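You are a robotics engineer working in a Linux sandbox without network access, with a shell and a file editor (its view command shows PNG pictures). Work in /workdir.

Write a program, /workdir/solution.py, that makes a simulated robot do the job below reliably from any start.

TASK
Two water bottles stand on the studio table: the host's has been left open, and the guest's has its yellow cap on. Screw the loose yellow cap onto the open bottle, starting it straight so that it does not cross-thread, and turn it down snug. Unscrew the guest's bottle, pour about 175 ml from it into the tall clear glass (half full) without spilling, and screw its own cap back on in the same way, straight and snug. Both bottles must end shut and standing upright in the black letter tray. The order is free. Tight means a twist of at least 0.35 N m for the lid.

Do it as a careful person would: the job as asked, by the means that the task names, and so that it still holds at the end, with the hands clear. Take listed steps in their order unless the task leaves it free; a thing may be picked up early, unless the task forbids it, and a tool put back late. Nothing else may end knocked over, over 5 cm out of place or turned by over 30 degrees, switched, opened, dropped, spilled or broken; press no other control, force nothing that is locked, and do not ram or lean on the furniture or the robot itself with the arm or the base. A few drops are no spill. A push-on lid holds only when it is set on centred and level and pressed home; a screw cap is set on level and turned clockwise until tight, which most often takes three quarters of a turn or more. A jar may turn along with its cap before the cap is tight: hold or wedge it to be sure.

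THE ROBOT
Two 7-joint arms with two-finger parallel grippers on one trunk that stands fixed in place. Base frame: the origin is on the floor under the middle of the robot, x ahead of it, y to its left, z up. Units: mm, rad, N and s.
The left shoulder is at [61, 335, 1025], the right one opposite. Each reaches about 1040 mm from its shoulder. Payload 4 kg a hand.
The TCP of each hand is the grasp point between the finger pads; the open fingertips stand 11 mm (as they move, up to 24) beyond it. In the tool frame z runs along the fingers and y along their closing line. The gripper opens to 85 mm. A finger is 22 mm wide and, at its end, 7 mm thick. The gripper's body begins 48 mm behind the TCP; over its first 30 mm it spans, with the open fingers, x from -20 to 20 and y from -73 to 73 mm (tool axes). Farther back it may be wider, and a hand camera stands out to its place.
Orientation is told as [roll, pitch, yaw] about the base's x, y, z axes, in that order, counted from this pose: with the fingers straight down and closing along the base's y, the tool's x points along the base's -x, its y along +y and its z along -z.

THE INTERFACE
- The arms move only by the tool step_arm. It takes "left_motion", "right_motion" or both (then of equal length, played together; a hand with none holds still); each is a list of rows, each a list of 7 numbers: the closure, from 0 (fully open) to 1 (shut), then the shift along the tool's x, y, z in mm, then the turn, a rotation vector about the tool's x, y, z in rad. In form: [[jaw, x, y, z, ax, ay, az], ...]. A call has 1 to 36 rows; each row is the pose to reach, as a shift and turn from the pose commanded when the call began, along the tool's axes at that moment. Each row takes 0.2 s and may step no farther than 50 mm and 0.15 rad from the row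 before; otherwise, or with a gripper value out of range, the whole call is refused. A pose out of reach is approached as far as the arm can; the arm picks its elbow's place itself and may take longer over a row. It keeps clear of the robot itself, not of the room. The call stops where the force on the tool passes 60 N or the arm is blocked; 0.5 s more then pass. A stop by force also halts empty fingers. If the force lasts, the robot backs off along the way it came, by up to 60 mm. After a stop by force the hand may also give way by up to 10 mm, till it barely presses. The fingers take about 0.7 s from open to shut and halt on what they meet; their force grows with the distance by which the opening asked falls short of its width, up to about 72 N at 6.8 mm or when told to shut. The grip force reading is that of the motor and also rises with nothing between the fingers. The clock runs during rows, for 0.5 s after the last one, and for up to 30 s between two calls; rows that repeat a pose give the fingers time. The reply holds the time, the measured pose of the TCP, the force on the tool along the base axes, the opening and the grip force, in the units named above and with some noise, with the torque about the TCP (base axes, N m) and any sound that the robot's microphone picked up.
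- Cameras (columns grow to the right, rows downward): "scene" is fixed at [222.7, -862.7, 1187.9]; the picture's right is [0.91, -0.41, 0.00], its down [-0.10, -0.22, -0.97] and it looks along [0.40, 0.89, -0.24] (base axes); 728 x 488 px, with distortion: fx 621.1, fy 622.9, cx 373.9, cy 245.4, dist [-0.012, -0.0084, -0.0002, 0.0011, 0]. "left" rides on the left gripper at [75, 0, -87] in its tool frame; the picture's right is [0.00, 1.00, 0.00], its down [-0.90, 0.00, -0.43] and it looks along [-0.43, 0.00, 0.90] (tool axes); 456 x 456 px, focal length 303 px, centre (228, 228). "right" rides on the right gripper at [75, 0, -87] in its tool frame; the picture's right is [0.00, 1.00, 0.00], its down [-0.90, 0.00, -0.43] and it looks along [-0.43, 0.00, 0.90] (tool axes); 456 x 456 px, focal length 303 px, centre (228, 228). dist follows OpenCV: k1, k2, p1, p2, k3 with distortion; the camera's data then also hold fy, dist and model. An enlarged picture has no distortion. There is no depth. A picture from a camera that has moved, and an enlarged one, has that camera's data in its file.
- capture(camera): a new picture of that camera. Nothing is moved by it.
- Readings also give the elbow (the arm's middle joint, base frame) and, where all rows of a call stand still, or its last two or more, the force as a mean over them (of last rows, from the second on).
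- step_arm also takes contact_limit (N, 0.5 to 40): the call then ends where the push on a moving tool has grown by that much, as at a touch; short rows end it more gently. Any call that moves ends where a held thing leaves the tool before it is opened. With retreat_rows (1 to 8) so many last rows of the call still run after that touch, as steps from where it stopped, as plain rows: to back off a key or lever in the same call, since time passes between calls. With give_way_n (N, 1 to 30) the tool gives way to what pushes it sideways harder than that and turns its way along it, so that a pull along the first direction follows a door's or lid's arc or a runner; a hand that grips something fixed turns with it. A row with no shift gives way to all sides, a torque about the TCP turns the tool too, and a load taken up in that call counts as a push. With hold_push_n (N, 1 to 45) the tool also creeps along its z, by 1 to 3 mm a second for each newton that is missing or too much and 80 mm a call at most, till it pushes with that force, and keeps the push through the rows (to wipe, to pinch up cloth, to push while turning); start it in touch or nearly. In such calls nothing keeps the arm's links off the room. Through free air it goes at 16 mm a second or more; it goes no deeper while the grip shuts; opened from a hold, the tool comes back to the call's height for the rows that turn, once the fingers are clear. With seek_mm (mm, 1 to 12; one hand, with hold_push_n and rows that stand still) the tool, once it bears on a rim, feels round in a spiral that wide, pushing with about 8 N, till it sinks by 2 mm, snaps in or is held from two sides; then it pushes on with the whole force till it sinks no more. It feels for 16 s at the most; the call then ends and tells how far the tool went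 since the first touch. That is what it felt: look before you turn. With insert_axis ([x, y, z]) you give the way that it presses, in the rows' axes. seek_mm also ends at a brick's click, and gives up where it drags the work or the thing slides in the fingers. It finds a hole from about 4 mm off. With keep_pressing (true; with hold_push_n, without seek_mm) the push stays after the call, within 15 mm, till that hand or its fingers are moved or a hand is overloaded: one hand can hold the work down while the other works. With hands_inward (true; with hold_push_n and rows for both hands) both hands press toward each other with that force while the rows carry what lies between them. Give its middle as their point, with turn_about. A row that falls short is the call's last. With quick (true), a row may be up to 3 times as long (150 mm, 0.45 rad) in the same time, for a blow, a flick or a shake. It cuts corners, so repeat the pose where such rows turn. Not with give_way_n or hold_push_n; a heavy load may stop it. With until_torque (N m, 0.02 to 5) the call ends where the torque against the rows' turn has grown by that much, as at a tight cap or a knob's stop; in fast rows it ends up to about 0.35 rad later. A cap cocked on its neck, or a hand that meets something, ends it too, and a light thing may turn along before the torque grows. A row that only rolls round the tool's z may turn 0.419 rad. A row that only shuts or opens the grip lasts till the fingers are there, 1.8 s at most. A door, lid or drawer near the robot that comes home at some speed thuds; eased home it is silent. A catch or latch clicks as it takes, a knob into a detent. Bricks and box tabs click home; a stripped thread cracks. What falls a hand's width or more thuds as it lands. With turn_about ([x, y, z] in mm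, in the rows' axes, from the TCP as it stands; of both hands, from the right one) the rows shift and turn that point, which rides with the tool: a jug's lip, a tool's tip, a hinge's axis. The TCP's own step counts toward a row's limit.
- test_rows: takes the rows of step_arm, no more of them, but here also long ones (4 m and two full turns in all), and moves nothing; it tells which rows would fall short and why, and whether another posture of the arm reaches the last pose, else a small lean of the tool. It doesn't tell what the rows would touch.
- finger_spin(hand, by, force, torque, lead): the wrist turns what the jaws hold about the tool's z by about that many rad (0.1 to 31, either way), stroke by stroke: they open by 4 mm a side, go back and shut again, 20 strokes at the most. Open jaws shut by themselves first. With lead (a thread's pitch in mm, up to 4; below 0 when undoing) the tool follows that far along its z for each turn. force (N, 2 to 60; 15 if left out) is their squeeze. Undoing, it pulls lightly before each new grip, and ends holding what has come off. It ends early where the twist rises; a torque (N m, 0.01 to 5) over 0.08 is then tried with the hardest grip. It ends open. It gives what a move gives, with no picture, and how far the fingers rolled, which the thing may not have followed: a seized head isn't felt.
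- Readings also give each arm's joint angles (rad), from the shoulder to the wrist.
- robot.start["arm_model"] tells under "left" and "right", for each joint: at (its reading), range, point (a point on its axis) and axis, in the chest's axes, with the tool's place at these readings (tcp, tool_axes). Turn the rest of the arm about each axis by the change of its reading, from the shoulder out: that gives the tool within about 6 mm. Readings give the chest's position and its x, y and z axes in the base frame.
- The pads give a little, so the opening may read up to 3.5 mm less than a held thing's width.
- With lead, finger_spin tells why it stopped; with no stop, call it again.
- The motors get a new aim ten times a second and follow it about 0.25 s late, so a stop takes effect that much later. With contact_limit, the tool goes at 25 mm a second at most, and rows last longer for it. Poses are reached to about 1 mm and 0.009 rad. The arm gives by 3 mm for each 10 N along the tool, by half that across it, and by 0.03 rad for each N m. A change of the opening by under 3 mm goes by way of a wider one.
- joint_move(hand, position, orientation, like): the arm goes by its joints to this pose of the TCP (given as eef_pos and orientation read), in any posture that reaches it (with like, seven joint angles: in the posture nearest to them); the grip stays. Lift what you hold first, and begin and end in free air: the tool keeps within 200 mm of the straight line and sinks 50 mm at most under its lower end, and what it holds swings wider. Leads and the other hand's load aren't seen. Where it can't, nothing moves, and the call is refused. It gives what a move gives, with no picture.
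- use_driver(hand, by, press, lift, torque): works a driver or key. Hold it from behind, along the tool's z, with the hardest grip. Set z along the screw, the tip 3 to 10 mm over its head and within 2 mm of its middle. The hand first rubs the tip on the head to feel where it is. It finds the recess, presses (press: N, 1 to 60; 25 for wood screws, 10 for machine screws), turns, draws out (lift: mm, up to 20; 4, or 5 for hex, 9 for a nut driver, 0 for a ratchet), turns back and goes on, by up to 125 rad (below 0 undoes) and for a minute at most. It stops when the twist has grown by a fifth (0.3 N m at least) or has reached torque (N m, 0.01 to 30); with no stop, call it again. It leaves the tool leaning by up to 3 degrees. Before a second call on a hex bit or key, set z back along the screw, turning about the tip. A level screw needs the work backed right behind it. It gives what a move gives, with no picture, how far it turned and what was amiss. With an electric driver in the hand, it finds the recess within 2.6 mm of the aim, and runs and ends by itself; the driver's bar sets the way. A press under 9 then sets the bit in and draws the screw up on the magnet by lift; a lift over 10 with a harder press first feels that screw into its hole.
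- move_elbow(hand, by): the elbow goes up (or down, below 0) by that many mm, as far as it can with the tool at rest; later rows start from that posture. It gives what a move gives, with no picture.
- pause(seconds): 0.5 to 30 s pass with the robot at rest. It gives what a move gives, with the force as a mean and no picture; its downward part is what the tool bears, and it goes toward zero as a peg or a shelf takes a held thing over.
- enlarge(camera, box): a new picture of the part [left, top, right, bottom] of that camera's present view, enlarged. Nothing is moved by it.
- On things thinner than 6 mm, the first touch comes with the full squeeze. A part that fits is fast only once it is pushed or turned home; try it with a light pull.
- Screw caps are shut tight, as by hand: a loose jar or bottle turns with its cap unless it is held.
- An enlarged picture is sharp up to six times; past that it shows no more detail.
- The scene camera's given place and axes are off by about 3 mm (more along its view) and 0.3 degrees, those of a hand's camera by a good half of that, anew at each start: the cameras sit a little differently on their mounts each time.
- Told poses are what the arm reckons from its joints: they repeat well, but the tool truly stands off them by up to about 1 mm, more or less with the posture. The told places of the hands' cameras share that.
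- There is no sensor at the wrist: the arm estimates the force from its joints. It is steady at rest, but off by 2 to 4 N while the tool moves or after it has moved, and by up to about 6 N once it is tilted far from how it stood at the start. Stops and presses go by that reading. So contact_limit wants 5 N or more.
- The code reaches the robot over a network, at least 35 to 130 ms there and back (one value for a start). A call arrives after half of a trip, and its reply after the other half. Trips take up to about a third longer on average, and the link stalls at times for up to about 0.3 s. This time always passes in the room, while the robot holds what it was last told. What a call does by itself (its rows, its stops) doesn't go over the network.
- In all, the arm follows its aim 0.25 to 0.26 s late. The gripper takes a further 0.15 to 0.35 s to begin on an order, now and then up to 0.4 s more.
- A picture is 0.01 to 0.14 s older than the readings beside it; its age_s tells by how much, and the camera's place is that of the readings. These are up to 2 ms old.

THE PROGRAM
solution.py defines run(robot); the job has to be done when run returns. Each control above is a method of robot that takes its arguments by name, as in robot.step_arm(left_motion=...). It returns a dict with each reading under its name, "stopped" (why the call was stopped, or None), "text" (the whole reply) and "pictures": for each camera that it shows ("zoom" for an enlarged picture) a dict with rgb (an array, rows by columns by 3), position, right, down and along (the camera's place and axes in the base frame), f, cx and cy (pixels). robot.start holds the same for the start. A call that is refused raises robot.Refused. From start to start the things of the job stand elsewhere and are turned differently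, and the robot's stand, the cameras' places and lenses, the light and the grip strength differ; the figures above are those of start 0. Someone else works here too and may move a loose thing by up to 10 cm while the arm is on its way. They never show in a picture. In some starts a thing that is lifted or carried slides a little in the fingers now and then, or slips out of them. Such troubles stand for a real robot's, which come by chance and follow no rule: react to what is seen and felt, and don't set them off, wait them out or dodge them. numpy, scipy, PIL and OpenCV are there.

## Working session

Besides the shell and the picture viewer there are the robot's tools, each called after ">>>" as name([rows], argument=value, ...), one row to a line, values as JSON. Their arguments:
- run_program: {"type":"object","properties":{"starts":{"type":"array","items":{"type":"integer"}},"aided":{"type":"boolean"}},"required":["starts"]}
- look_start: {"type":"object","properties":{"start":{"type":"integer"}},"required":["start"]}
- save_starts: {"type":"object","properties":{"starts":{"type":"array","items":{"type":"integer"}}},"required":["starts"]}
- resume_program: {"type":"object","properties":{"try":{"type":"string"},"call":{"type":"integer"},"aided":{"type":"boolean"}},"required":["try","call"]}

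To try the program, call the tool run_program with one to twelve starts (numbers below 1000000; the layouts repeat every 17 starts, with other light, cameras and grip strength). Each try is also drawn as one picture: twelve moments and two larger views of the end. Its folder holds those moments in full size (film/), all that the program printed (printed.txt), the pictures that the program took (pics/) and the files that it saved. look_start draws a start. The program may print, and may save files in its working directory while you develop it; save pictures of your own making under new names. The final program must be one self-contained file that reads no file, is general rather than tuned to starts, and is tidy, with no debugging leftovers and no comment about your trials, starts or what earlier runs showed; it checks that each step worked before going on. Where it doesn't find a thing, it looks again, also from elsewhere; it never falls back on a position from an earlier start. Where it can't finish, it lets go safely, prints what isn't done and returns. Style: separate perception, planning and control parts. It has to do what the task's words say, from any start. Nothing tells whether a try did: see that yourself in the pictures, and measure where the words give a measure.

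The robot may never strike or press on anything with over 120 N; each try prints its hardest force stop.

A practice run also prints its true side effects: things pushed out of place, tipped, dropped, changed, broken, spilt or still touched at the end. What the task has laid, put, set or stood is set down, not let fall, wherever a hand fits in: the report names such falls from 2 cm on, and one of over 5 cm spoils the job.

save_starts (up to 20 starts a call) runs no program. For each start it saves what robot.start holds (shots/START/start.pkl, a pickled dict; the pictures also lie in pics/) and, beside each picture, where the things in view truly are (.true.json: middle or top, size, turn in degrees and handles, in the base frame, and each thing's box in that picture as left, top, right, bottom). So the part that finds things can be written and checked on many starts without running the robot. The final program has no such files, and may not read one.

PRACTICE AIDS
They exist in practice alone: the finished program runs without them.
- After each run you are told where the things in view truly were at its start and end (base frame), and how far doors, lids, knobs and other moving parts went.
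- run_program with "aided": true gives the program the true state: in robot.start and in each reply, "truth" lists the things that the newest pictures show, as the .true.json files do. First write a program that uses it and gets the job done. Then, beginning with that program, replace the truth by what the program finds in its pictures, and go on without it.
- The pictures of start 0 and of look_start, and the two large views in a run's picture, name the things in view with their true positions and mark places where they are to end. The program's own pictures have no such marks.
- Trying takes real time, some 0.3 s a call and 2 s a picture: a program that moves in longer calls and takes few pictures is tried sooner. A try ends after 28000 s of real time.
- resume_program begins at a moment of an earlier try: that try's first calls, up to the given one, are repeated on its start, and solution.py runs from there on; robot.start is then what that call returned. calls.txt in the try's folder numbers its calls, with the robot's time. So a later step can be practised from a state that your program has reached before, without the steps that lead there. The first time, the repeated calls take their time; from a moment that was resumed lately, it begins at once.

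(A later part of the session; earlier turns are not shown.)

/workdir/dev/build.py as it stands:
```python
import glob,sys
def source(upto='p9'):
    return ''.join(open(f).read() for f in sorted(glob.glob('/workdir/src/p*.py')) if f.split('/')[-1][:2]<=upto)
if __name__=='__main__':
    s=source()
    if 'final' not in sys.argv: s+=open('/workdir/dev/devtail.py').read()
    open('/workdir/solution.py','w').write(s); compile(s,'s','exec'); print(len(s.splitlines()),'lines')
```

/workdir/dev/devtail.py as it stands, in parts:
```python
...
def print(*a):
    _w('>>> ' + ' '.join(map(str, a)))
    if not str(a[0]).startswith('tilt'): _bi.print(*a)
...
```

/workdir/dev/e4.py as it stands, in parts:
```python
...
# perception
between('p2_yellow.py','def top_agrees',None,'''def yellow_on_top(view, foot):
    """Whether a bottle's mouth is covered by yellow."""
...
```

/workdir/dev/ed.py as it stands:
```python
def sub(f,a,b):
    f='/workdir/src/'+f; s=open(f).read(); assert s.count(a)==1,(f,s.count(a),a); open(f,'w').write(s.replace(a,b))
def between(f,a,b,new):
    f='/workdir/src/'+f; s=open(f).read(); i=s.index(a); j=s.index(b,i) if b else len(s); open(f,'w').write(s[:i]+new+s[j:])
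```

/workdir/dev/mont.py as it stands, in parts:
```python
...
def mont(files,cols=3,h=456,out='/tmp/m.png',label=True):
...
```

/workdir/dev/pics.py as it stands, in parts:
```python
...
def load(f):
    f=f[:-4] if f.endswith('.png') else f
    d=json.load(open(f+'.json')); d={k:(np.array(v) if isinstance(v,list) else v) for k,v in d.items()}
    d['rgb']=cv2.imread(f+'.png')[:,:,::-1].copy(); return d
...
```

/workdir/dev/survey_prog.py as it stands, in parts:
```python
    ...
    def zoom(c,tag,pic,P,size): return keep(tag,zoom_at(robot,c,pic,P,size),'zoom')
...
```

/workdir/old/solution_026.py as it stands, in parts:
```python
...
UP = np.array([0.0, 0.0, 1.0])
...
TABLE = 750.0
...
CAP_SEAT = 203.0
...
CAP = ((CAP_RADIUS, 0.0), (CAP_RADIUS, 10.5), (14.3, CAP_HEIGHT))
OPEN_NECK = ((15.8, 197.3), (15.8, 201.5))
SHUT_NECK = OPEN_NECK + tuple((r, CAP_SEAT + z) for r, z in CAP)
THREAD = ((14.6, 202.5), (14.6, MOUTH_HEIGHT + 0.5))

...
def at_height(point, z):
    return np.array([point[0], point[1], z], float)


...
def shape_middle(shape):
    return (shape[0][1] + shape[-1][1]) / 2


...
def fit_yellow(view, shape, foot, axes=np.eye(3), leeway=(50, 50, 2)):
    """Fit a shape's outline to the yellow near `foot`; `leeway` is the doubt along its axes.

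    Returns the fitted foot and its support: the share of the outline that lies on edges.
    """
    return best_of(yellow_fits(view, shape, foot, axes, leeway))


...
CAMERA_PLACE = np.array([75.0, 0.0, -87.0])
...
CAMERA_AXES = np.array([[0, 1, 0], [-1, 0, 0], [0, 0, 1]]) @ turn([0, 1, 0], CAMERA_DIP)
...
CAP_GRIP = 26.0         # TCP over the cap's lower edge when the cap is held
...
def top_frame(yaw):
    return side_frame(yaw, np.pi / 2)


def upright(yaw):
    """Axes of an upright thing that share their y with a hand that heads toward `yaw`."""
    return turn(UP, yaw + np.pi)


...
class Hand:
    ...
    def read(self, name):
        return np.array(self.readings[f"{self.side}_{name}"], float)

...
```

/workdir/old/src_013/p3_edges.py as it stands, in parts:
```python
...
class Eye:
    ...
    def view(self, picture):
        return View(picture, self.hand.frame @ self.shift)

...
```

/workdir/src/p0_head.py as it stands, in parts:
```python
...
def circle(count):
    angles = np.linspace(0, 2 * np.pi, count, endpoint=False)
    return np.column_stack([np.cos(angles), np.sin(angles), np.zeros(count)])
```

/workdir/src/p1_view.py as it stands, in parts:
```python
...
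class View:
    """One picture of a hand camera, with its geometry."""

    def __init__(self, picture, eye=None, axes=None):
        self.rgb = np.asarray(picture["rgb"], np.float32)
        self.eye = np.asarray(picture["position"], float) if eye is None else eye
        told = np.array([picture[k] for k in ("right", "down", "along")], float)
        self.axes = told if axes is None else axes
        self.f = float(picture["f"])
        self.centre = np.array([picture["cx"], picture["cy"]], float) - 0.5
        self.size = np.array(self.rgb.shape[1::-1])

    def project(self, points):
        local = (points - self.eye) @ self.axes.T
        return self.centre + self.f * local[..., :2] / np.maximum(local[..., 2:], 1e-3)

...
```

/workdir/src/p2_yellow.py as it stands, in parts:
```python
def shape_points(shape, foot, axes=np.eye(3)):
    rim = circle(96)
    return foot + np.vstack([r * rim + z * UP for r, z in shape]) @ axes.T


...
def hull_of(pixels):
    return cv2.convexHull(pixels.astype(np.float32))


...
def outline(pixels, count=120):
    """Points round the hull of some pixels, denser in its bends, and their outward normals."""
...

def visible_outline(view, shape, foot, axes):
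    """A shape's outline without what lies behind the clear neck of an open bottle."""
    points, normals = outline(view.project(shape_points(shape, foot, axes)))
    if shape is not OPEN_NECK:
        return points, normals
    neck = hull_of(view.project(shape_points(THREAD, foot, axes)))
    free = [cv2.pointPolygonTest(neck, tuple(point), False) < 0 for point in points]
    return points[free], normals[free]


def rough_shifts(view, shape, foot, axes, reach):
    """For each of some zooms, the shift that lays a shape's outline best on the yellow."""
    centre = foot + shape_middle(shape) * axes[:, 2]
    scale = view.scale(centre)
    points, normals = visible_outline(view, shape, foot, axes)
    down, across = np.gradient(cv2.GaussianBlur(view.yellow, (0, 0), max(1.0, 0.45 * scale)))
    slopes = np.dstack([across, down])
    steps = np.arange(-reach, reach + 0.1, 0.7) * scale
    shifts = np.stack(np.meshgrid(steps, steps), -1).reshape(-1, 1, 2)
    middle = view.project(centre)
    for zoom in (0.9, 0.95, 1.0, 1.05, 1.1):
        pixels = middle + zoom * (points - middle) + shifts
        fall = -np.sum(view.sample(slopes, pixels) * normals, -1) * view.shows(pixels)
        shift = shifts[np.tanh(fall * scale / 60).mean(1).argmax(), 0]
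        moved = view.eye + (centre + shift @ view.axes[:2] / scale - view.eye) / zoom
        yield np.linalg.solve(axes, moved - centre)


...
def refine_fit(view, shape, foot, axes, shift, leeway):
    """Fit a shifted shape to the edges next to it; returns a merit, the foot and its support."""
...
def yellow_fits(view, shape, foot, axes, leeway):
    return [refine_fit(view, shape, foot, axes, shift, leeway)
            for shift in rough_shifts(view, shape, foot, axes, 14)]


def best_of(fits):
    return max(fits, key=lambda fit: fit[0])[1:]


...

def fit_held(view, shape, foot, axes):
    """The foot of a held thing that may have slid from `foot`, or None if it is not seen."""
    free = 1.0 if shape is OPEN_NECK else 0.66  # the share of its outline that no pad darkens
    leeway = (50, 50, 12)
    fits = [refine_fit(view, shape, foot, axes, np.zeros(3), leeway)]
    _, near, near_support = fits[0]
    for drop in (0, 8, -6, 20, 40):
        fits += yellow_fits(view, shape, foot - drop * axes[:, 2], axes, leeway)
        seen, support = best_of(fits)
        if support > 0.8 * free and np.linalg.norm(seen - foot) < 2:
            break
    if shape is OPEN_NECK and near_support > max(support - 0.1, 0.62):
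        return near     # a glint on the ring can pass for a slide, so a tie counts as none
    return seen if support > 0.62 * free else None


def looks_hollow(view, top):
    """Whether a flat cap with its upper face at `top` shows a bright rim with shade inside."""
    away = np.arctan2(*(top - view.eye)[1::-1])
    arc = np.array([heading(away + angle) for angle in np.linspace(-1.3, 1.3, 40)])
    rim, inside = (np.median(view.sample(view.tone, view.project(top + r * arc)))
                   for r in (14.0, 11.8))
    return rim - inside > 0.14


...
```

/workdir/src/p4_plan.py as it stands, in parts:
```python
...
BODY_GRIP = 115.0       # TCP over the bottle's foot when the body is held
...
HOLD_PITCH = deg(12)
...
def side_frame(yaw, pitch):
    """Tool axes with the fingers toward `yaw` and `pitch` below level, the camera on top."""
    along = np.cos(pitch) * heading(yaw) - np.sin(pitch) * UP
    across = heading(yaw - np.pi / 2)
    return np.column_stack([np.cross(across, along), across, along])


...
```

```bash
cd /workdir/dev; cat > /tmp/e.py <<'EOF'
import sys; sys.path.insert(0,'/workdir/dev')
from ed import *
sub('p1_view.py','''    """One picture of a hand camera, with its geometry."""

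    def __init__(self, picture, eye=None, axes=None):
        self.rgb = np.asarray(picture["rgb"], np.float32)
''','''    """One picture of a hand camera, with its geometry; `axes` are given for what the hand holds."""

    def __init__(self, picture, eye=None, axes=None):
        self.in_hand = axes is not None
        self.rgb = np.asarray(picture["rgb"], np.float32)
''')
between('p2_yellow.py','def visible_outline','def rough_shifts','''def visible_outline(view, shape, foot, axes):
    """A shape's outline without what lies behind a clear neck or in the shade of the pads."""
    points, normals = outline(view.project(shape_points(shape, foot, axes)))
    free = slice(None)
    if shape is OPEN_NECK:
        neck = hull_of(view.project(shape_points(THREAD, foot, axes)))
        free = [cv2.pointPolygonTest(neck, tuple(point), False) < 0 for point in points]
    elif view.in_hand:
        free = np.abs(normals[:, 0]) < 0.85
    return points[free], normals[free]


''')
between('p2_yellow.py','def fit_held','def looks_hollow','''def fit_held(view, shape, foot, axes):
    """The foot of a held thing that may have slid from `foot`, or None if it is not seen."""
    def in_grip(fit):
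        shift = fit[1] - foot
        return fit if abs(shift[1]) < 10 and np.linalg.norm(shift) < 50 else (0.0, foot, 0.0)

    leeway = (50, 50, 12)
    fits = [in_grip(refine_fit(view, shape, foot, axes, np.zeros(3), leeway))]
    _, near, near_support = fits[0]
    for drop in (0, 8, -6, 20, 40):
        fits += map(in_grip, yellow_fits(view, shape, foot - drop * axes[:, 2], axes, leeway))
        seen, support = best_of(fits)
        if support > 0.8 and np.linalg.norm(seen - foot) < 2:
            break
    if shape is OPEN_NECK and near_support > max(support - 0.1, 0.62):
        return near     # a glint on the ring can pass for a slide, so a tie counts as none
    return seen if support > 0.62 else None


''')
EOF
python3 /tmp/e.py; cat > t_h16.py <<'EOF'
import build,pics,json,sys,glob,pickle,time
old={}; exec(open('/workdir/old/solution_026.py').read(),old)
exec(build.source('p6'))
from multiprocessing import Pool
cv2.setNumThreads(1)
np.set_printoptions(precision=2,suppress=True,linewidth=200)
top=top_frame(0).T@upright(0)
capfoot=np.array([0,0,float(CAP_GRIP)]); botfoot=top_frame(0).T@(-(CAP_SEAT+CAP_GRIP-2)*UP)
def one(a):
    f,p,r=a; pic=pics.load(f); out=[]
    v=View(pic,CAMERA_PLACE,CAMERA_AXES); vo=old['View'](pic,CAMERA_PLACE,CAMERA_AXES)
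    # the left hand holds bottles by the cap: its camera sees the bottle's water beyond the cap
    for shape,oshape,foot in ((CAP,old['CAP'],capfoot),(SHUT_NECK,old['SHUT_NECK'],botfoot)):
        fits=[refine_fit(v,shape,foot,top,np.zeros(3),(50,50,12))]+yellow_fits(v,shape,foot,top,(50,50,12))
        out.append(max(fits,key=lambda x:x[0])[0])
    k=int(np.argmax(out)); shape,oshape,foot=((CAP,old['CAP'],capfoot),(SHUT_NECK,old['SHUT_NECK'],botfoot))[k]
    n=fit_held(v,shape,foot,top); o=old['fit_held'](vo,oshape,foot,top)
    sup=None if n is None else refine_fit(v,shape,n,top,np.zeros(3),(50,50,12))[2]
    return f,k,out,None if n is None else n-foot,None if o is None else o-foot,sup
if __name__=='__main__':
    R=[r for r in pickle.load(open('/tmp/held.pkl','rb')) if r[0].split('/')[3][:3]>='020']
    t=time.time(); res=Pool(2).map(one,R,4); pickle.dump(res,open('/tmp/held2.pkl','wb')); print(len(res),time.time()-t)
EOF
OMP_NUM_THREADS=1 OPENBLAS_NUM_THREADS=1 timeout 570 python3 t_h16.py
```

```text
492 454.65363359451294
```

```bash
cd /workdir/dev; cat > t_h17.py <<'EOF'
import pickle,numpy as np
np.set_printoptions(precision=1,suppress=True,linewidth=200)
res=pickle.load(open('/tmp/held2.pkl','rb'))
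d=[]
for f,k,out,n,o,sup in res:
    if n is None or o is None or np.linalg.norm(n-o)>1.2 or sup<0.85: print(f[14:],'CAP NECK'.split()[k],np.array(out).round(2).tolist(),'new',n,'old',o,sup and round(sup,2))
    else: d.append(n-o)
d=np.array(d); print(len(d),'mean',d.mean(0).round(3).tolist(),'sd',d.std(0).round(3).tolist())
# repeatability between consecutive pictures of the same grip
for name,i in (('new',3),('old',4)):
    e=[]
    for a,b in zip(res,res[1:]):
        if a[0].split('/')[3]==b[0].split('/')[3] and a[1]==b[1]==0 and a[i] is not None and b[i] is not None and int(b[0].split('/')[-1][:3])-int(a[0].split('/')[-1][:3])<=2:
            e.append(np.linalg.norm((a[i]-b[i])*[1,0,1]))
    print(name,len(e),np.percentile(e,[50,75,90,95]).round(2).tolist())
print(np.percentile([r[5] for r in res if r[5]],[1,5,25,50]).round(2).tolist())
EOF
python3 t_h17.py
```

```text
021_start1020/pics/301_zoom CAP [0.94, 0.0] new [ -2.7  -0.4 -24. ] old [ 0.   3.1 76.1] 1.02
026_start3007/pics/161_zoom NECK [0.91, 0.96] new [ 0.4 -0.1  1.5] old [-6.7  0.1  9. ] 0.98
490 mean [0.036, -0.001, -0.059] sd [0.016, 0.017, 0.026]
new 143 [0.12, 0.26, 0.59, 0.73]
old 143 [0.12, 0.27, 0.6, 0.74]
[0.97, 0.98, 1.0, 1.0]
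```

```bash
cd /workdir/dev; cat > t_h18.py <<'EOF'
import build,pics,json,sys,glob,pickle,mont
exec(build.source('p6'))
np.set_printoptions(precision=1,suppress=True,linewidth=200)
top=top_frame(0).T@upright(0); side=side_frame(0,HOLD_PITCH).T@upright(0)
capfoot=np.array([0,0,float(CAP_GRIP)]); foot0=side_frame(0,HOLD_PITCH).T@(-BODY_GRIP*UP)
def draw(f,shape,foot,ax):
    v=View(pics.load('/workdir/runs/'+f),CAMERA_PLACE,CAMERA_AXES)
    s=fit_held(v,shape,foot,ax); im=v.rgb[:,:,::-1].astype(np.uint8).copy()
    sup=None if s is None else refine_fit(v,shape,s,ax,np.zeros(3),(50,50,12))[2]
    print(f,None if s is None else s-foot,sup)
    if s is not None:
        for q in visible_outline(v,shape,s,ax)[0]: cv2.circle(im,(int(round(q[0])),int(round(q[1]))),1,(0,0,255),-1)
    return im
ims=[draw('021_start1020/pics/301_zoom',CAP,capfoot,top),draw('026_start3011/pics/218_zoom',OPEN_NECK,foot0,side*[1,.95,1]),draw('026_start3008/pics/221_zoom',OPEN_NECK,foot0,side*[1,.95,1])]
for sq in (0.88,0.92,0.96,1.0):
    ims.append(draw('026_start3010/pics/053_zoom',OPEN_NECK,foot0,side*[1,sq,1]))
for n in (251,258): ims.append(draw(f'026_start3010/pics/{n}_zoom',OPEN_NECK,foot0,side*[1,.95,1]))
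mont.mont(ims,3,456)
EOF
python3 t_h18.py; cat ../runs/021_start1020/printed.txt | grep -v "^ " | grep -i "slid\|Trouble\|shut\|done" | head -20
```

```text
021_start1020/pics/301_zoom [ -2.7  -0.4 -24. ] 1.0227272727272727
026_start3011/pics/218_zoom [-29.5   0.6   4.1] 0.9220779220779222
026_start3008/pics/221_zoom [-27.   -0.7   1.3] 0.9350649350649352
026_start3010/pics/053_zoom [ 2.7  2.6 -3. ] 0.8416666666666667
026_start3010/pics/053_zoom [3.4 4.9 7.2] 0.75
026_start3010/pics/053_zoom [3.4 4.3 7.4] 0.8090909090909091
026_start3010/pics/053_zoom [3.7 4.2 9.3] 0.7583333333333333
026_start3010/pics/251_zoom [-4.1  1.7 -9.1] 1.0
026_start3010/pics/258_zoom [ -9.2   1.6 -10.7] 1.0
The host's bottle is shut: 272 degrees, 0.66 N m.
Trouble: the guest's bottle slipped out of the left hand.
The guest's bottle has slid by 5.9 mm.
The guest's bottle has slid by 4.5 mm.
The guest's cap has slid by 20.5 mm.
The guest's cap has slid by 0.9 mm.
The guest's bottle is shut: 261 degrees, 0.56 N m.
The job is done.
```

View /tmp/m.png

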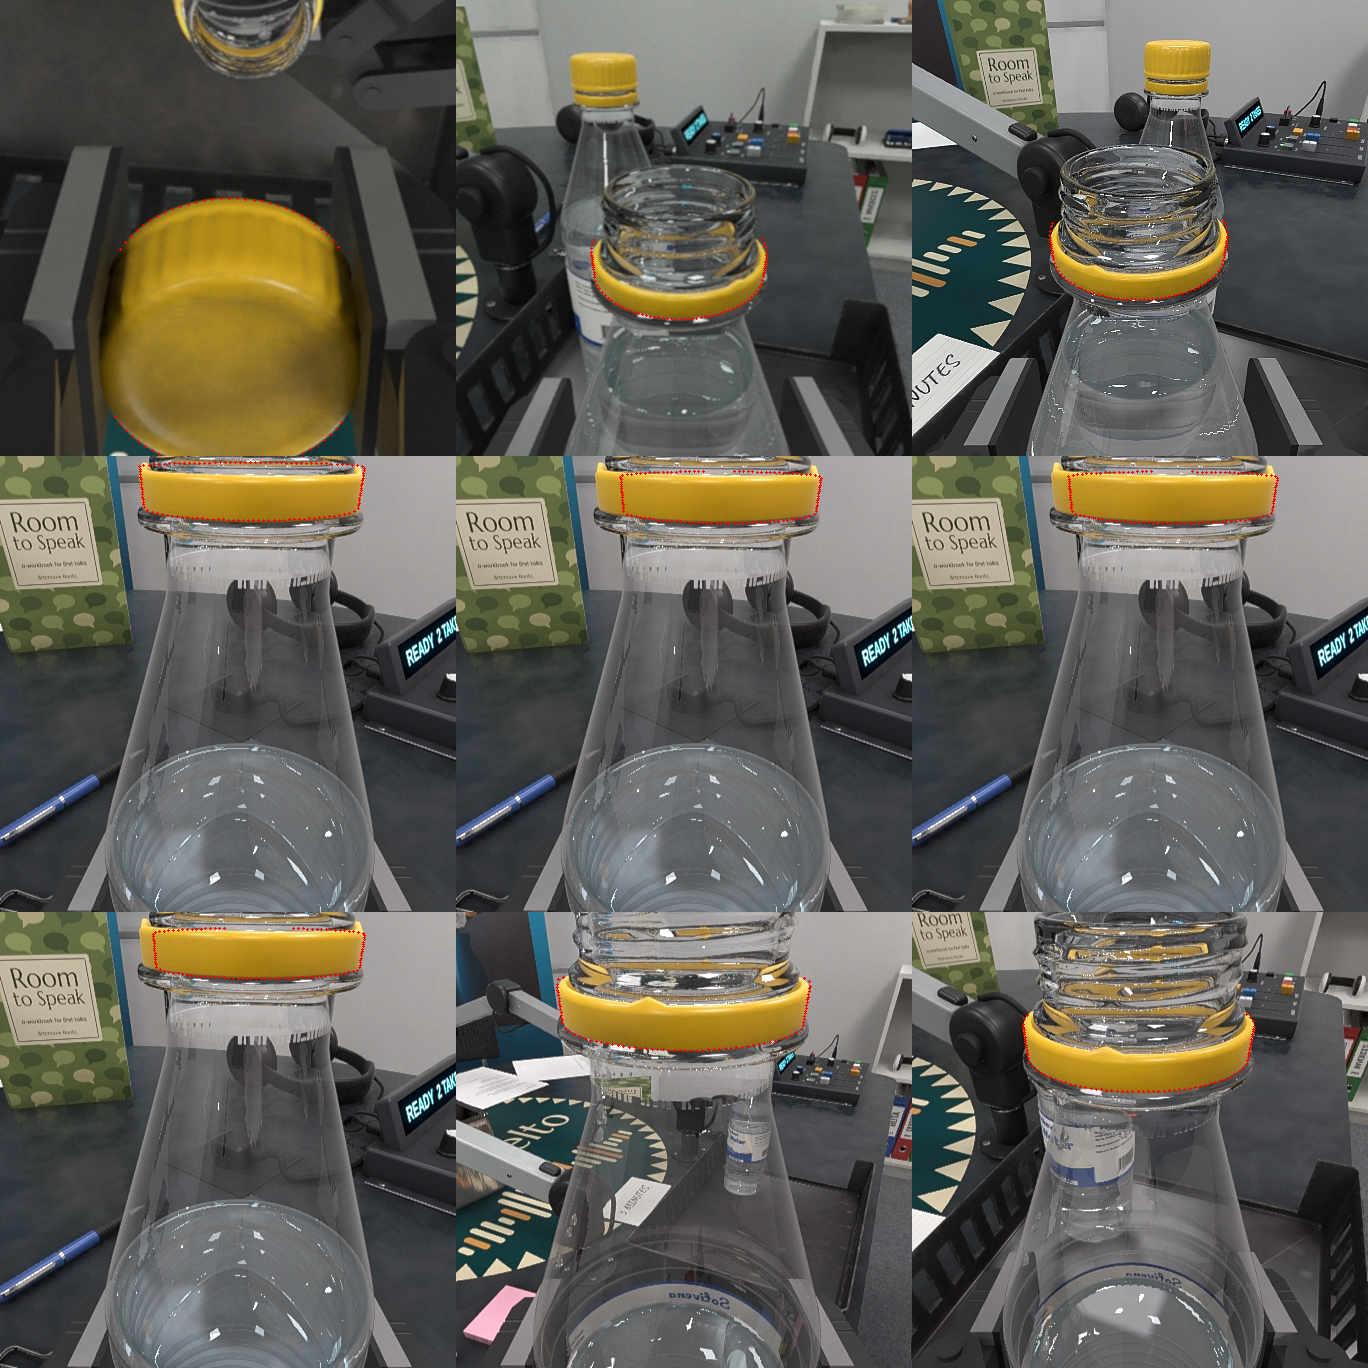

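```bash
cd /workdir/dev; python3 - <<'EOF'
from ed import *
import glob
f=[g for g in glob.glob('/workdir/src/p*.py') if 'THREAD = ' in open(g).read()][0].split('/')[-1]
sub(f,'THREAD = ((14.6, 202.5),','THREAD = ((14.6, 200.0),')
EOF
cat > t_h19.py <<'EOF'
import build,pics,glob,sys,json,time,pickle,collections
old={}; exec(open('/workdir/old/solution_026.py').read(),old)
exec(build.source('p6'))
from multiprocessing import Pool
cv2.setNumThreads(1)
np.set_printoptions(precision=1,suppress=True,linewidth=200)
side=side_frame(0,HOLD_PITCH).T@upright(0)
foot0=side_frame(0,HOLD_PITCH).T@(-BODY_GRIP*UP)
local=CAMERA_AXES@(foot0+shape_middle(OPEN_NECK)*side[:,2]-CAMERA_PLACE)
def files():
    out=[]
    for f in sorted(glob.glob('/workdir/runs/02[0126]_*/pics/*zoom.json')):
        j=json.load(open(f)); half=32*303/local[2]
        if abs(j['f']/ (303*456/(2*half))-1)<0.13 and abs(j['cx']-228)<40 and j['cy']>270: out.append(f[:-5])
    return out
def neck(f):
    pic=pics.load(f); v=View(pic,CAMERA_PLACE,CAMERA_AXES); vo=old['View'](pic,CAMERA_PLACE,CAMERA_AXES); ax=side*[1,0.95,1]
    n=fit_held(v,OPEN_NECK,foot0,ax); o=old['fit_held'](vo,old['OPEN_NECK'],foot0,ax)
    sup=None if n is None else refine_fit(v,OPEN_NECK,n,ax,np.zeros(3),(50,50,12))[2]
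    return f,None if n is None else n-foot0,None if o is None else o-foot0,sup
if __name__=='__main__':
    fs=files(); print(len(fs),flush=True)
    R=Pool(2).map(neck,fs,2); pickle.dump(R,open('/tmp/neck.pkl','wb')); print('done')
EOF
OMP_NUM_THREADS=1 OPENBLAS_NUM_THREADS=1 python3 t_h19.py
```

```text
719
done
```

```bash
cd /workdir/dev; cat > t_h20.py <<'EOF'
import pickle,numpy as np
np.set_printoptions(precision=1,suppress=True,linewidth=200)
R=pickle.load(open('/tmp/neck.pkl','rb')); d=[]; none=0
for f,n,o,sup in R:
    if n is None and o is None: none+=1; continue
    if n is None or o is None or np.linalg.norm(n-o)>2.0: print(f[14:],'new',n,'old',o,sup and round(sup,2))
    else: d.append(n-o)
d=np.array(d); print('both none',none,len(d),d.mean(0).round(2).tolist(),d.std(0).round(2).tolist())
print(np.percentile([r[3] for r in R if r[3]],[1,5,25,50]).round(2).tolist())
for name,i in (('new',1),('old',2)):
    e=[]
    for a,b in zip(R,R[1:]):
        if a[0].split('/')[3]==b[0].split('/')[3] and a[i] is not None and b[i] is not None and int(b[0].split('/')[-1][:3])-int(a[0].split('/')[-1][:3])<=5:
            e.append(np.linalg.norm((a[i]-b[i])*[1,0,1]))
    print(name,len(e),np.percentile(e,[50,75,90,95,98]).round(2).tolist(),(np.array(e)>5).sum())
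EOF
python3 t_h20.py
```

```text
020_start1004/pics/054_zoom new [ 3.2  0.1 -3.3] old [3.6 1.7 2.3] 0.94
020_start1008/pics/253_zoom new [-0.9 -1.  -2.3] old [ 4.6 -0.9 -3.5] 0.92
020_start1011/pics/056_zoom new [ 0.8 -2.5 -2.5] old [ 0.9 -1.9 -4.4] 0.85
020_start1011/pics/171_zoom new [ 2.2 -2.4 -4.1] old None 0.92
020_start1013/pics/172_zoom new [-0.5 -0.8 -3.2] old [ 5.  -0.7 -4.4] 0.92
020_start1014/pics/189_zoom new [-1.6  1.2 -1.9] old [ 4.   1.3 -3.1] 0.94
021_start1015/pics/171_zoom new [ 1.5  0.1 -3.7] old [ 1.9 -1.5  2.8] 0.92
021_start1015/pics/221_zoom new [ 2.6 -0.5 -1.1] old [ 2.5  0.2 -3.5] 0.92
021_start1015/pics/226_zoom new [ 2.6 -0.5 -1.3] old [ 2.5  0.2 -3.7] 0.91
021_start1017/pics/247_zoom new [ 1.  -0.5 -7.3] old [ 1.2  0.3 -3.8] 0.95
021_start1018/pics/170_zoom new [ 1.6  0.8 -4.1] old [ 1.8  1.5 -1.1] 0.92
022_start2001/pics/175_zoom new [-0.4 -0.1 -3.5] old [ 5.2 -0.1 -4.6] 0.94
022_start2002/pics/180_zoom new [-1.2  1.3 -2.1] old [ 4.4  1.3 -3.3] 0.92
022_start2007/pics/046_zoom new [ 2.7 -0.3  0.6] old [ 2.9 -1.4  4.8] 0.97
022_start2007/pics/167_zoom new [ 2.  -0.2 -4. ] old [ 3.  -3.2  8.4] 0.94
022_start2007/pics/200_zoom new [ 1.8  0.4 -4.5] old [ 1.4 -0.2 -7.3] 0.91
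022_start2007/pics/248_zoom new [ 2.6  0.  -4.5] old None 0.92
022_start2008/pics/172_zoom new [ 5.4 -3.  -4.2] old [-0.2 -3.  -3. ] 1.0
022_start2010/pics/223_zoom new [ 0.2  1.2 -3.5] old [ 0.3  0.6 -0.9] 0.92
026_start3001/pics/195_zoom new [-0.9  0.2 -3.4] old [ 4.7  0.2 -4.5] 0.92
026_start3002/pics/185_zoom new [-0.5  0.3 -2.8] old [ 5.1  0.3 -4. ] 0.92
026_start3004/pics/189_zoom new [ 2.7 -1.1 -3.3] old [-2.9 -1.1 -2.2] 0.95
026_start3005/pics/064_zoom new [ 3.2 -0.4  2.1] old [3.2 0.5 5.1] 0.99
026_start3005/pics/189_zoom new [ 2.8 -0.7 -4.5] old [ 3.2 -2.4  1.8] 0.91
026_start3007/pics/232_zoom new [-1.4  0.4 -3.1] old [ 4.2  0.4 -4.3] 0.92
026_start3010/pics/053_zoom new [3.  2.8 1.3] old [3.4 4.4 6.8] 0.95
026_start3010/pics/056_zoom new [3.  2.7 1.2] old [3.3 4.3 6.6] 0.96
026_start3010/pics/061_zoom new [3.  2.7 1.1] old [ 2.5  3.8 -4.7] 0.95
026_start3010/pics/185_zoom new [ 2.3  2.3 -4. ] old [3.2 5.2 6.4] 0.94
026_start3010/pics/239_zoom new [ 0.7  1.8 -4.5] old [ 0.8  1.4 -2.5] 0.79
026_start3011/pics/218_zoom new [-29.5   0.6   4.1] old [  8.2 -33.1 160.6] 0.92
026_start3012/pics/185_zoom new [ 0.5 -1.4 -2.7] old [  4.9  -2.9 -11. ] 0.92
026_start3012/pics/257_zoom new [-0.9 -2.5 -5.6] old [-0.9 -2.  -2.8] 0.83
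both none 0 686 [0.02, 0.0, 0.04] [0.09, 0.02, 0.29]
[0.82, 0.88, 0.92, 0.94]
new 374 [0.3, 1.23, 4.2, 5.81, 14.58] 26
old 373 [0.32, 1.34, 4.2, 5.79, 14.59] 26
```

```bash
cd /workdir/dev; cat > t_h21.py <<'EOF'
import build,pics,glob,sys,json,time,pickle,collections
old={}; exec(open('/workdir/old/solution_026.py').read(),old)
exec(build.source('p6'))
from multiprocessing import Pool
cv2.setNumThreads(1)
np.set_printoptions(precision=2,suppress=True,linewidth=200)
def files():
    out=[]
    for f in sorted(glob.glob('/workdir/runs/026_*/pics/*zoom.json')):
        j=json.load(open(f)); c=np.array([(228-j['cx'])/j['f'],(228-j['cy'])/j['f'],1.0]); d=32*j['f']/228
        p=np.array(j['position'])+(c*d)@np.array([j[k] for k in('right','down','along')])
        if abs(p[2]-951)<25: out.append((f[:-5],p,j['along'][2]))
    return out
def neck(a):
    f,p,dip=a; pic=pics.load(f); foot=at_height(p,TABLE+2)
    n,sn=fit_yellow(View(pic),OPEN_NECK,foot); o,so=old['fit_yellow'](old['View'](pic),old['OPEN_NECK'],foot)
    return f,n-o,sn,so,dip
if __name__=='__main__':
    fs=files(); R=[r for r in Pool(2).map(neck,fs,2) if max(r[2],r[3])>0.6]; print(len(fs),len(R))
    for name,sel in (('from above',lambda d:d<-0.85),('slanted',lambda d:d>=-0.85)):
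        D=np.array([np.linalg.norm(r[1][:2]) for r in R if sel(r[4])]); print(name,len(D),np.percentile(D,[50,90,99,100]).round(3).tolist())
    for r in R:
        if np.linalg.norm(r[1])>0.8 or r[2]<0.65: print(r[0][14:],r[1],round(r[2],2),round(r[3],2),r[4])
EOF
OMP_NUM_THREADS=1 OPENBLAS_NUM_THREADS=1 python3 t_h21.py
```

```text
399 300
from above 150 [0.0, 0.0, 0.0, 0.0]
slanted 150 [0.04, 15.268, 22.223, 24.324]
026_start3001/pics/195_zoom [0.53 0.73 0.08] 0.77 0.73 -0.6078
026_start3001/pics/216_zoom [-0.17  1.14  0.17] 1.0 0.78 -0.6074
026_start3002/pics/069_zoom [  8.24 -14.91  -2.67] 1.0 0.57 -0.6047
026_start3002/pics/206_zoom [-0.86  1.4   0.25] 0.94 0.75 -0.6058
026_start3002/pics/210_zoom [  2.11 -14.82  -2.48] 0.81 0.47 -0.6116
026_start3002/pics/262_zoom [  2.32 -15.19  -2.52] 0.81 0.5 -0.6114
026_start3003/pics/051_zoom [ 2.4  -1.81 -0.5 ] 0.82 0.98 -0.6047
026_start3005/pics/070_zoom [-0.05  0.03 -1.08] 0.97 0.46 -0.6016
026_start3005/pics/075_zoom [ 1.24 -1.12  0.21] 0.76 0.79 -0.6018
026_start3005/pics/210_zoom [ 1.21 -0.43  0.11] 1.0 0.97 -0.6059
026_start3005/pics/272_zoom [ 1.21 -0.43  0.11] 1.0 0.92 -0.6049
026_start3006/pics/057_zoom [ 10.93 -21.73  -3.67] 0.78 0.5 -0.6079
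026_start3006/pics/075_zoom [ 1.92 -1.31 -0.4 ] 0.79 0.79 -0.608
026_start3006/pics/184_zoom [ -0.97 -21.89  -3.28] 0.96 0.43 -0.6055
026_start3006/pics/205_zoom [ -0.71 -14.41  -2.28] 0.97 0.57 -0.605
026_start3007/pics/308_zoom [-0.53  0.82  0.15] 0.82 0.78 -0.6062
026_start3008/pics/053_zoom [ 0.48 -0.81  0.06] 0.99 0.97 -0.6074
026_start3008/pics/071_zoom [ 6.46 -0.8  -0.89] 0.96 0.67 -0.6088
026_start3008/pics/217_zoom [-3.36 15.9   4.41] 0.27 0.84 -0.6125
026_start3008/pics/243_zoom [-0.44  0.92 -0.08] 1.0 0.82 -0.6027
026_start3008/pics/246_zoom [-0.31  0.67  0.13] 0.36 0.84 -0.607
026_start3008/pics/305_zoom [-3.48 16.3   1.99] 0.73 0.84 -0.6116
026_start3009/pics/054_zoom [  6.47 -11.44  -1.46] 0.96 0.61 -0.6077
026_start3009/pics/073_zoom [-12.71  11.36  -3.75] 0.0 0.66 -0.6111
026_start3009/pics/186_zoom [ 0.27 -0.75  0.08] 0.72 0.67 -0.6113
026_start3009/pics/267_zoom [-0.5   1.33  0.29] 0.38 0.88 -0.6043
026_start3010/pics/053_zoom [-2.02  1.55  0.31] 0.63 0.63 -0.6073
026_start3010/pics/073_zoom [ 5.62 -3.01 -0.9 ] 0.79 0.71 -0.6066
026_start3011/pics/068_zoom [ 11.2  -12.07  -2.5 ] 0.99 0.52 -0.6048
026_start3011/pics/073_zoom [ 13.3  -15.18  -2.96] 1.0 0.51 -0.6032
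026_start3011/pics/189_zoom [ 10.23 -20.07  -3.15] 0.96 0.33 -0.6016
026_start3011/pics/210_zoom [  7.22 -13.91  -2.43] 1.0 0.54 -0.6052
026_start3011/pics/214_zoom [  6.97 -13.57  -2.39] 1.0 0.55 -0.6049
026_start3011/pics/245_zoom [  7.87 -14.88  -2.52] 1.0 0.53 -0.6016
026_start3011/pics/248_zoom [  0.38 -17.5   -2.55] 1.0 0.52 -0.6016
026_start3011/pics/307_zoom [  6.78 -13.21  -2.31] 0.97 0.55 -0.6059
026_start3012/pics/185_zoom [  2.15 -19.86  -3.13] 0.77 0.34 -0.6057
026_start3012/pics/206_zoom [ -3.77 -17.78  -2.65] 0.82 0.6 -0.6052
026_start3012/pics/266_zoom [-0.35 -1.88 -0.32] 0.94 0.73 -0.6114
```

```bash
cd /workdir/dev; cat > t_h22.py <<'EOF'
import build,pics,glob,sys,json,time,pickle,collections
old={}; exec(open('/workdir/old/solution_026.py').read(),old)
exec(build.source('p6'))
from multiprocessing import Pool
cv2.setNumThreads(1)
np.set_printoptions(precision=1,suppress=True,linewidth=200)
side=side_frame(0,HOLD_PITCH).T@upright(0)
foot0=side_frame(0,HOLD_PITCH).T@(-BODY_GRIP*UP)
def opened(f):
    """pictures taken with open fingers before a grip: the next picture follows 3 to 5 calls later, after a pause-grip-pause"""
    run=f.split('/pics/')[0]; n=int(f.split('/')[-1][:3])
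    return any(os.path.exists(f'{run}/pics/{n+k:03d}_zoom.json') for k in (4,5))
import os
def one(a):
    f,ref=a; pic=pics.load(f); rng=np.random.default_rng(abs(hash(f))%10000); out=[]
    v=View(pic,CAMERA_PLACE,CAMERA_AXES); v.in_hand=False; vo=old['View'](pic,CAMERA_PLACE,CAMERA_AXES)
    for _ in range(2):
        g=foot0+side@(rng.normal(0,[4,2,0.7]))
        n,sn=fit_yellow(v,OPEN_NECK,g,side); o,so=old['fit_yellow'](vo,old['OPEN_NECK'],g,side)
        out.append((n-foot0,sn,o-foot0,so))
    return f,ref,out
if __name__=='__main__':
    R=[(f,n) for f,n,o,sup in pickle.load(open('/tmp/neck.pkl','rb')) if n is not None and np.linalg.norm(n)<8 and opened(f)]
    res=Pool(2).map(one,R,2); print(len(res))
    for name,i in (('new',0),('old',2)):
        sup=np.array([t[i+1] for _,_,out in res for t in out]); err=np.array([np.linalg.norm((t[i]-ref)[1:]) for _,ref,out in res for t in out]); rep=np.array([np.linalg.norm(out[0][i]-out[1][i]) for _,_,out in res])
        print(name,'low support',(sup<0.6).sum(),'of',len(sup),'support pct',np.percentile(sup,[1,5,50]).round(2).tolist(),'off>6',(err>6).sum(),'unrepeatable>3',(rep>3).sum())
    for f,ref,out in res:
        if any(t[1]<0.6 or np.linalg.norm((t[0]-ref)[1:])>6 for t in out): print(f[14:],ref,[(t[0],round(float(t[1]),2)) for t in out])
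EOF
OMP_NUM_THREADS=1 OPENBLAS_NUM_THREADS=1 python3 t_h22.py
```

```text
366
new low support 0 of 732 support pct [0.86, 0.9, 0.99] off>6 0 unrepeatable>3 1
old low support 0 of 732 support pct [0.7, 0.8, 0.94] off>6 6 unrepeatable>3 7
```

```bash
cd /workdir/dev; python3 build.py final; cd ..; awk 'length>100' solution.py | wc -l; diff old/solution_026.py solution.py; cp solution.py old/solution_027.py; cp -r src old/src_027; md5sum solution.py
```

```text
1891 lines
0
39c39
< THREAD = ((14.6, 202.5), (14.6, MOUTH_HEIGHT + 0.5))
---
> THREAD = ((14.6, 200.0), (14.6, MOUTH_HEIGHT + 0.5))
71c71
<     """One picture of a hand camera, with its geometry."""
---
>     """One picture of a hand camera, with its geometry; `axes` are given for what the hand holds."""
73a74
>         self.in_hand = axes is not None
165c166
<     """A shape's outline without what lies behind the clear neck of an open bottle."""
---
>     """A shape's outline without what lies behind a clear neck or in the shade of the pads."""
167,170c168,173
<     if shape is not OPEN_NECK:
<         return points, normals
<     neck = hull_of(view.project(shape_points(THREAD, foot, axes)))
<     free = [cv2.pointPolygonTest(neck, tuple(point), False) < 0 for point in points]
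---
>     free = slice(None)
>     if shape is OPEN_NECK:
>         neck = hull_of(view.project(shape_points(THREAD, foot, axes)))
>         free = [cv2.pointPolygonTest(neck, tuple(point), False) < 0 for point in points]
>     elif view.in_hand:
>         free = np.abs(normals[:, 0]) < 0.85
254c257,260
<     free = 1.0 if shape is OPEN_NECK else 0.66  # the share of its outline that no pad darkens
---
>     def in_grip(fit):
>         shift = fit[1] - foot
>         return fit if abs(shift[1]) < 10 and np.linalg.norm(shift) < 50 else (0.0, foot, 0.0)
> 
256c262
<     fits = [refine_fit(view, shape, foot, axes, np.zeros(3), leeway)]
---
>     fits = [in_grip(refine_fit(view, shape, foot, axes, np.zeros(3), leeway))]
259c265
<         fits += yellow_fits(view, shape, foot - drop * axes[:, 2], axes, leeway)
---
>         fits += map(in_grip, yellow_fits(view, shape, foot - drop * axes[:, 2], axes, leeway))
261c267
<         if support > 0.8 * free and np.linalg.norm(seen - foot) < 2:
---
>         if support > 0.8 and np.linalg.norm(seen - foot) < 2:
265c271
<     return seen if support > 0.62 * free else None
---
>     return seen if support > 0.62 else None
c336bfbace4954e085675153c3a9d44b  solution.py
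```

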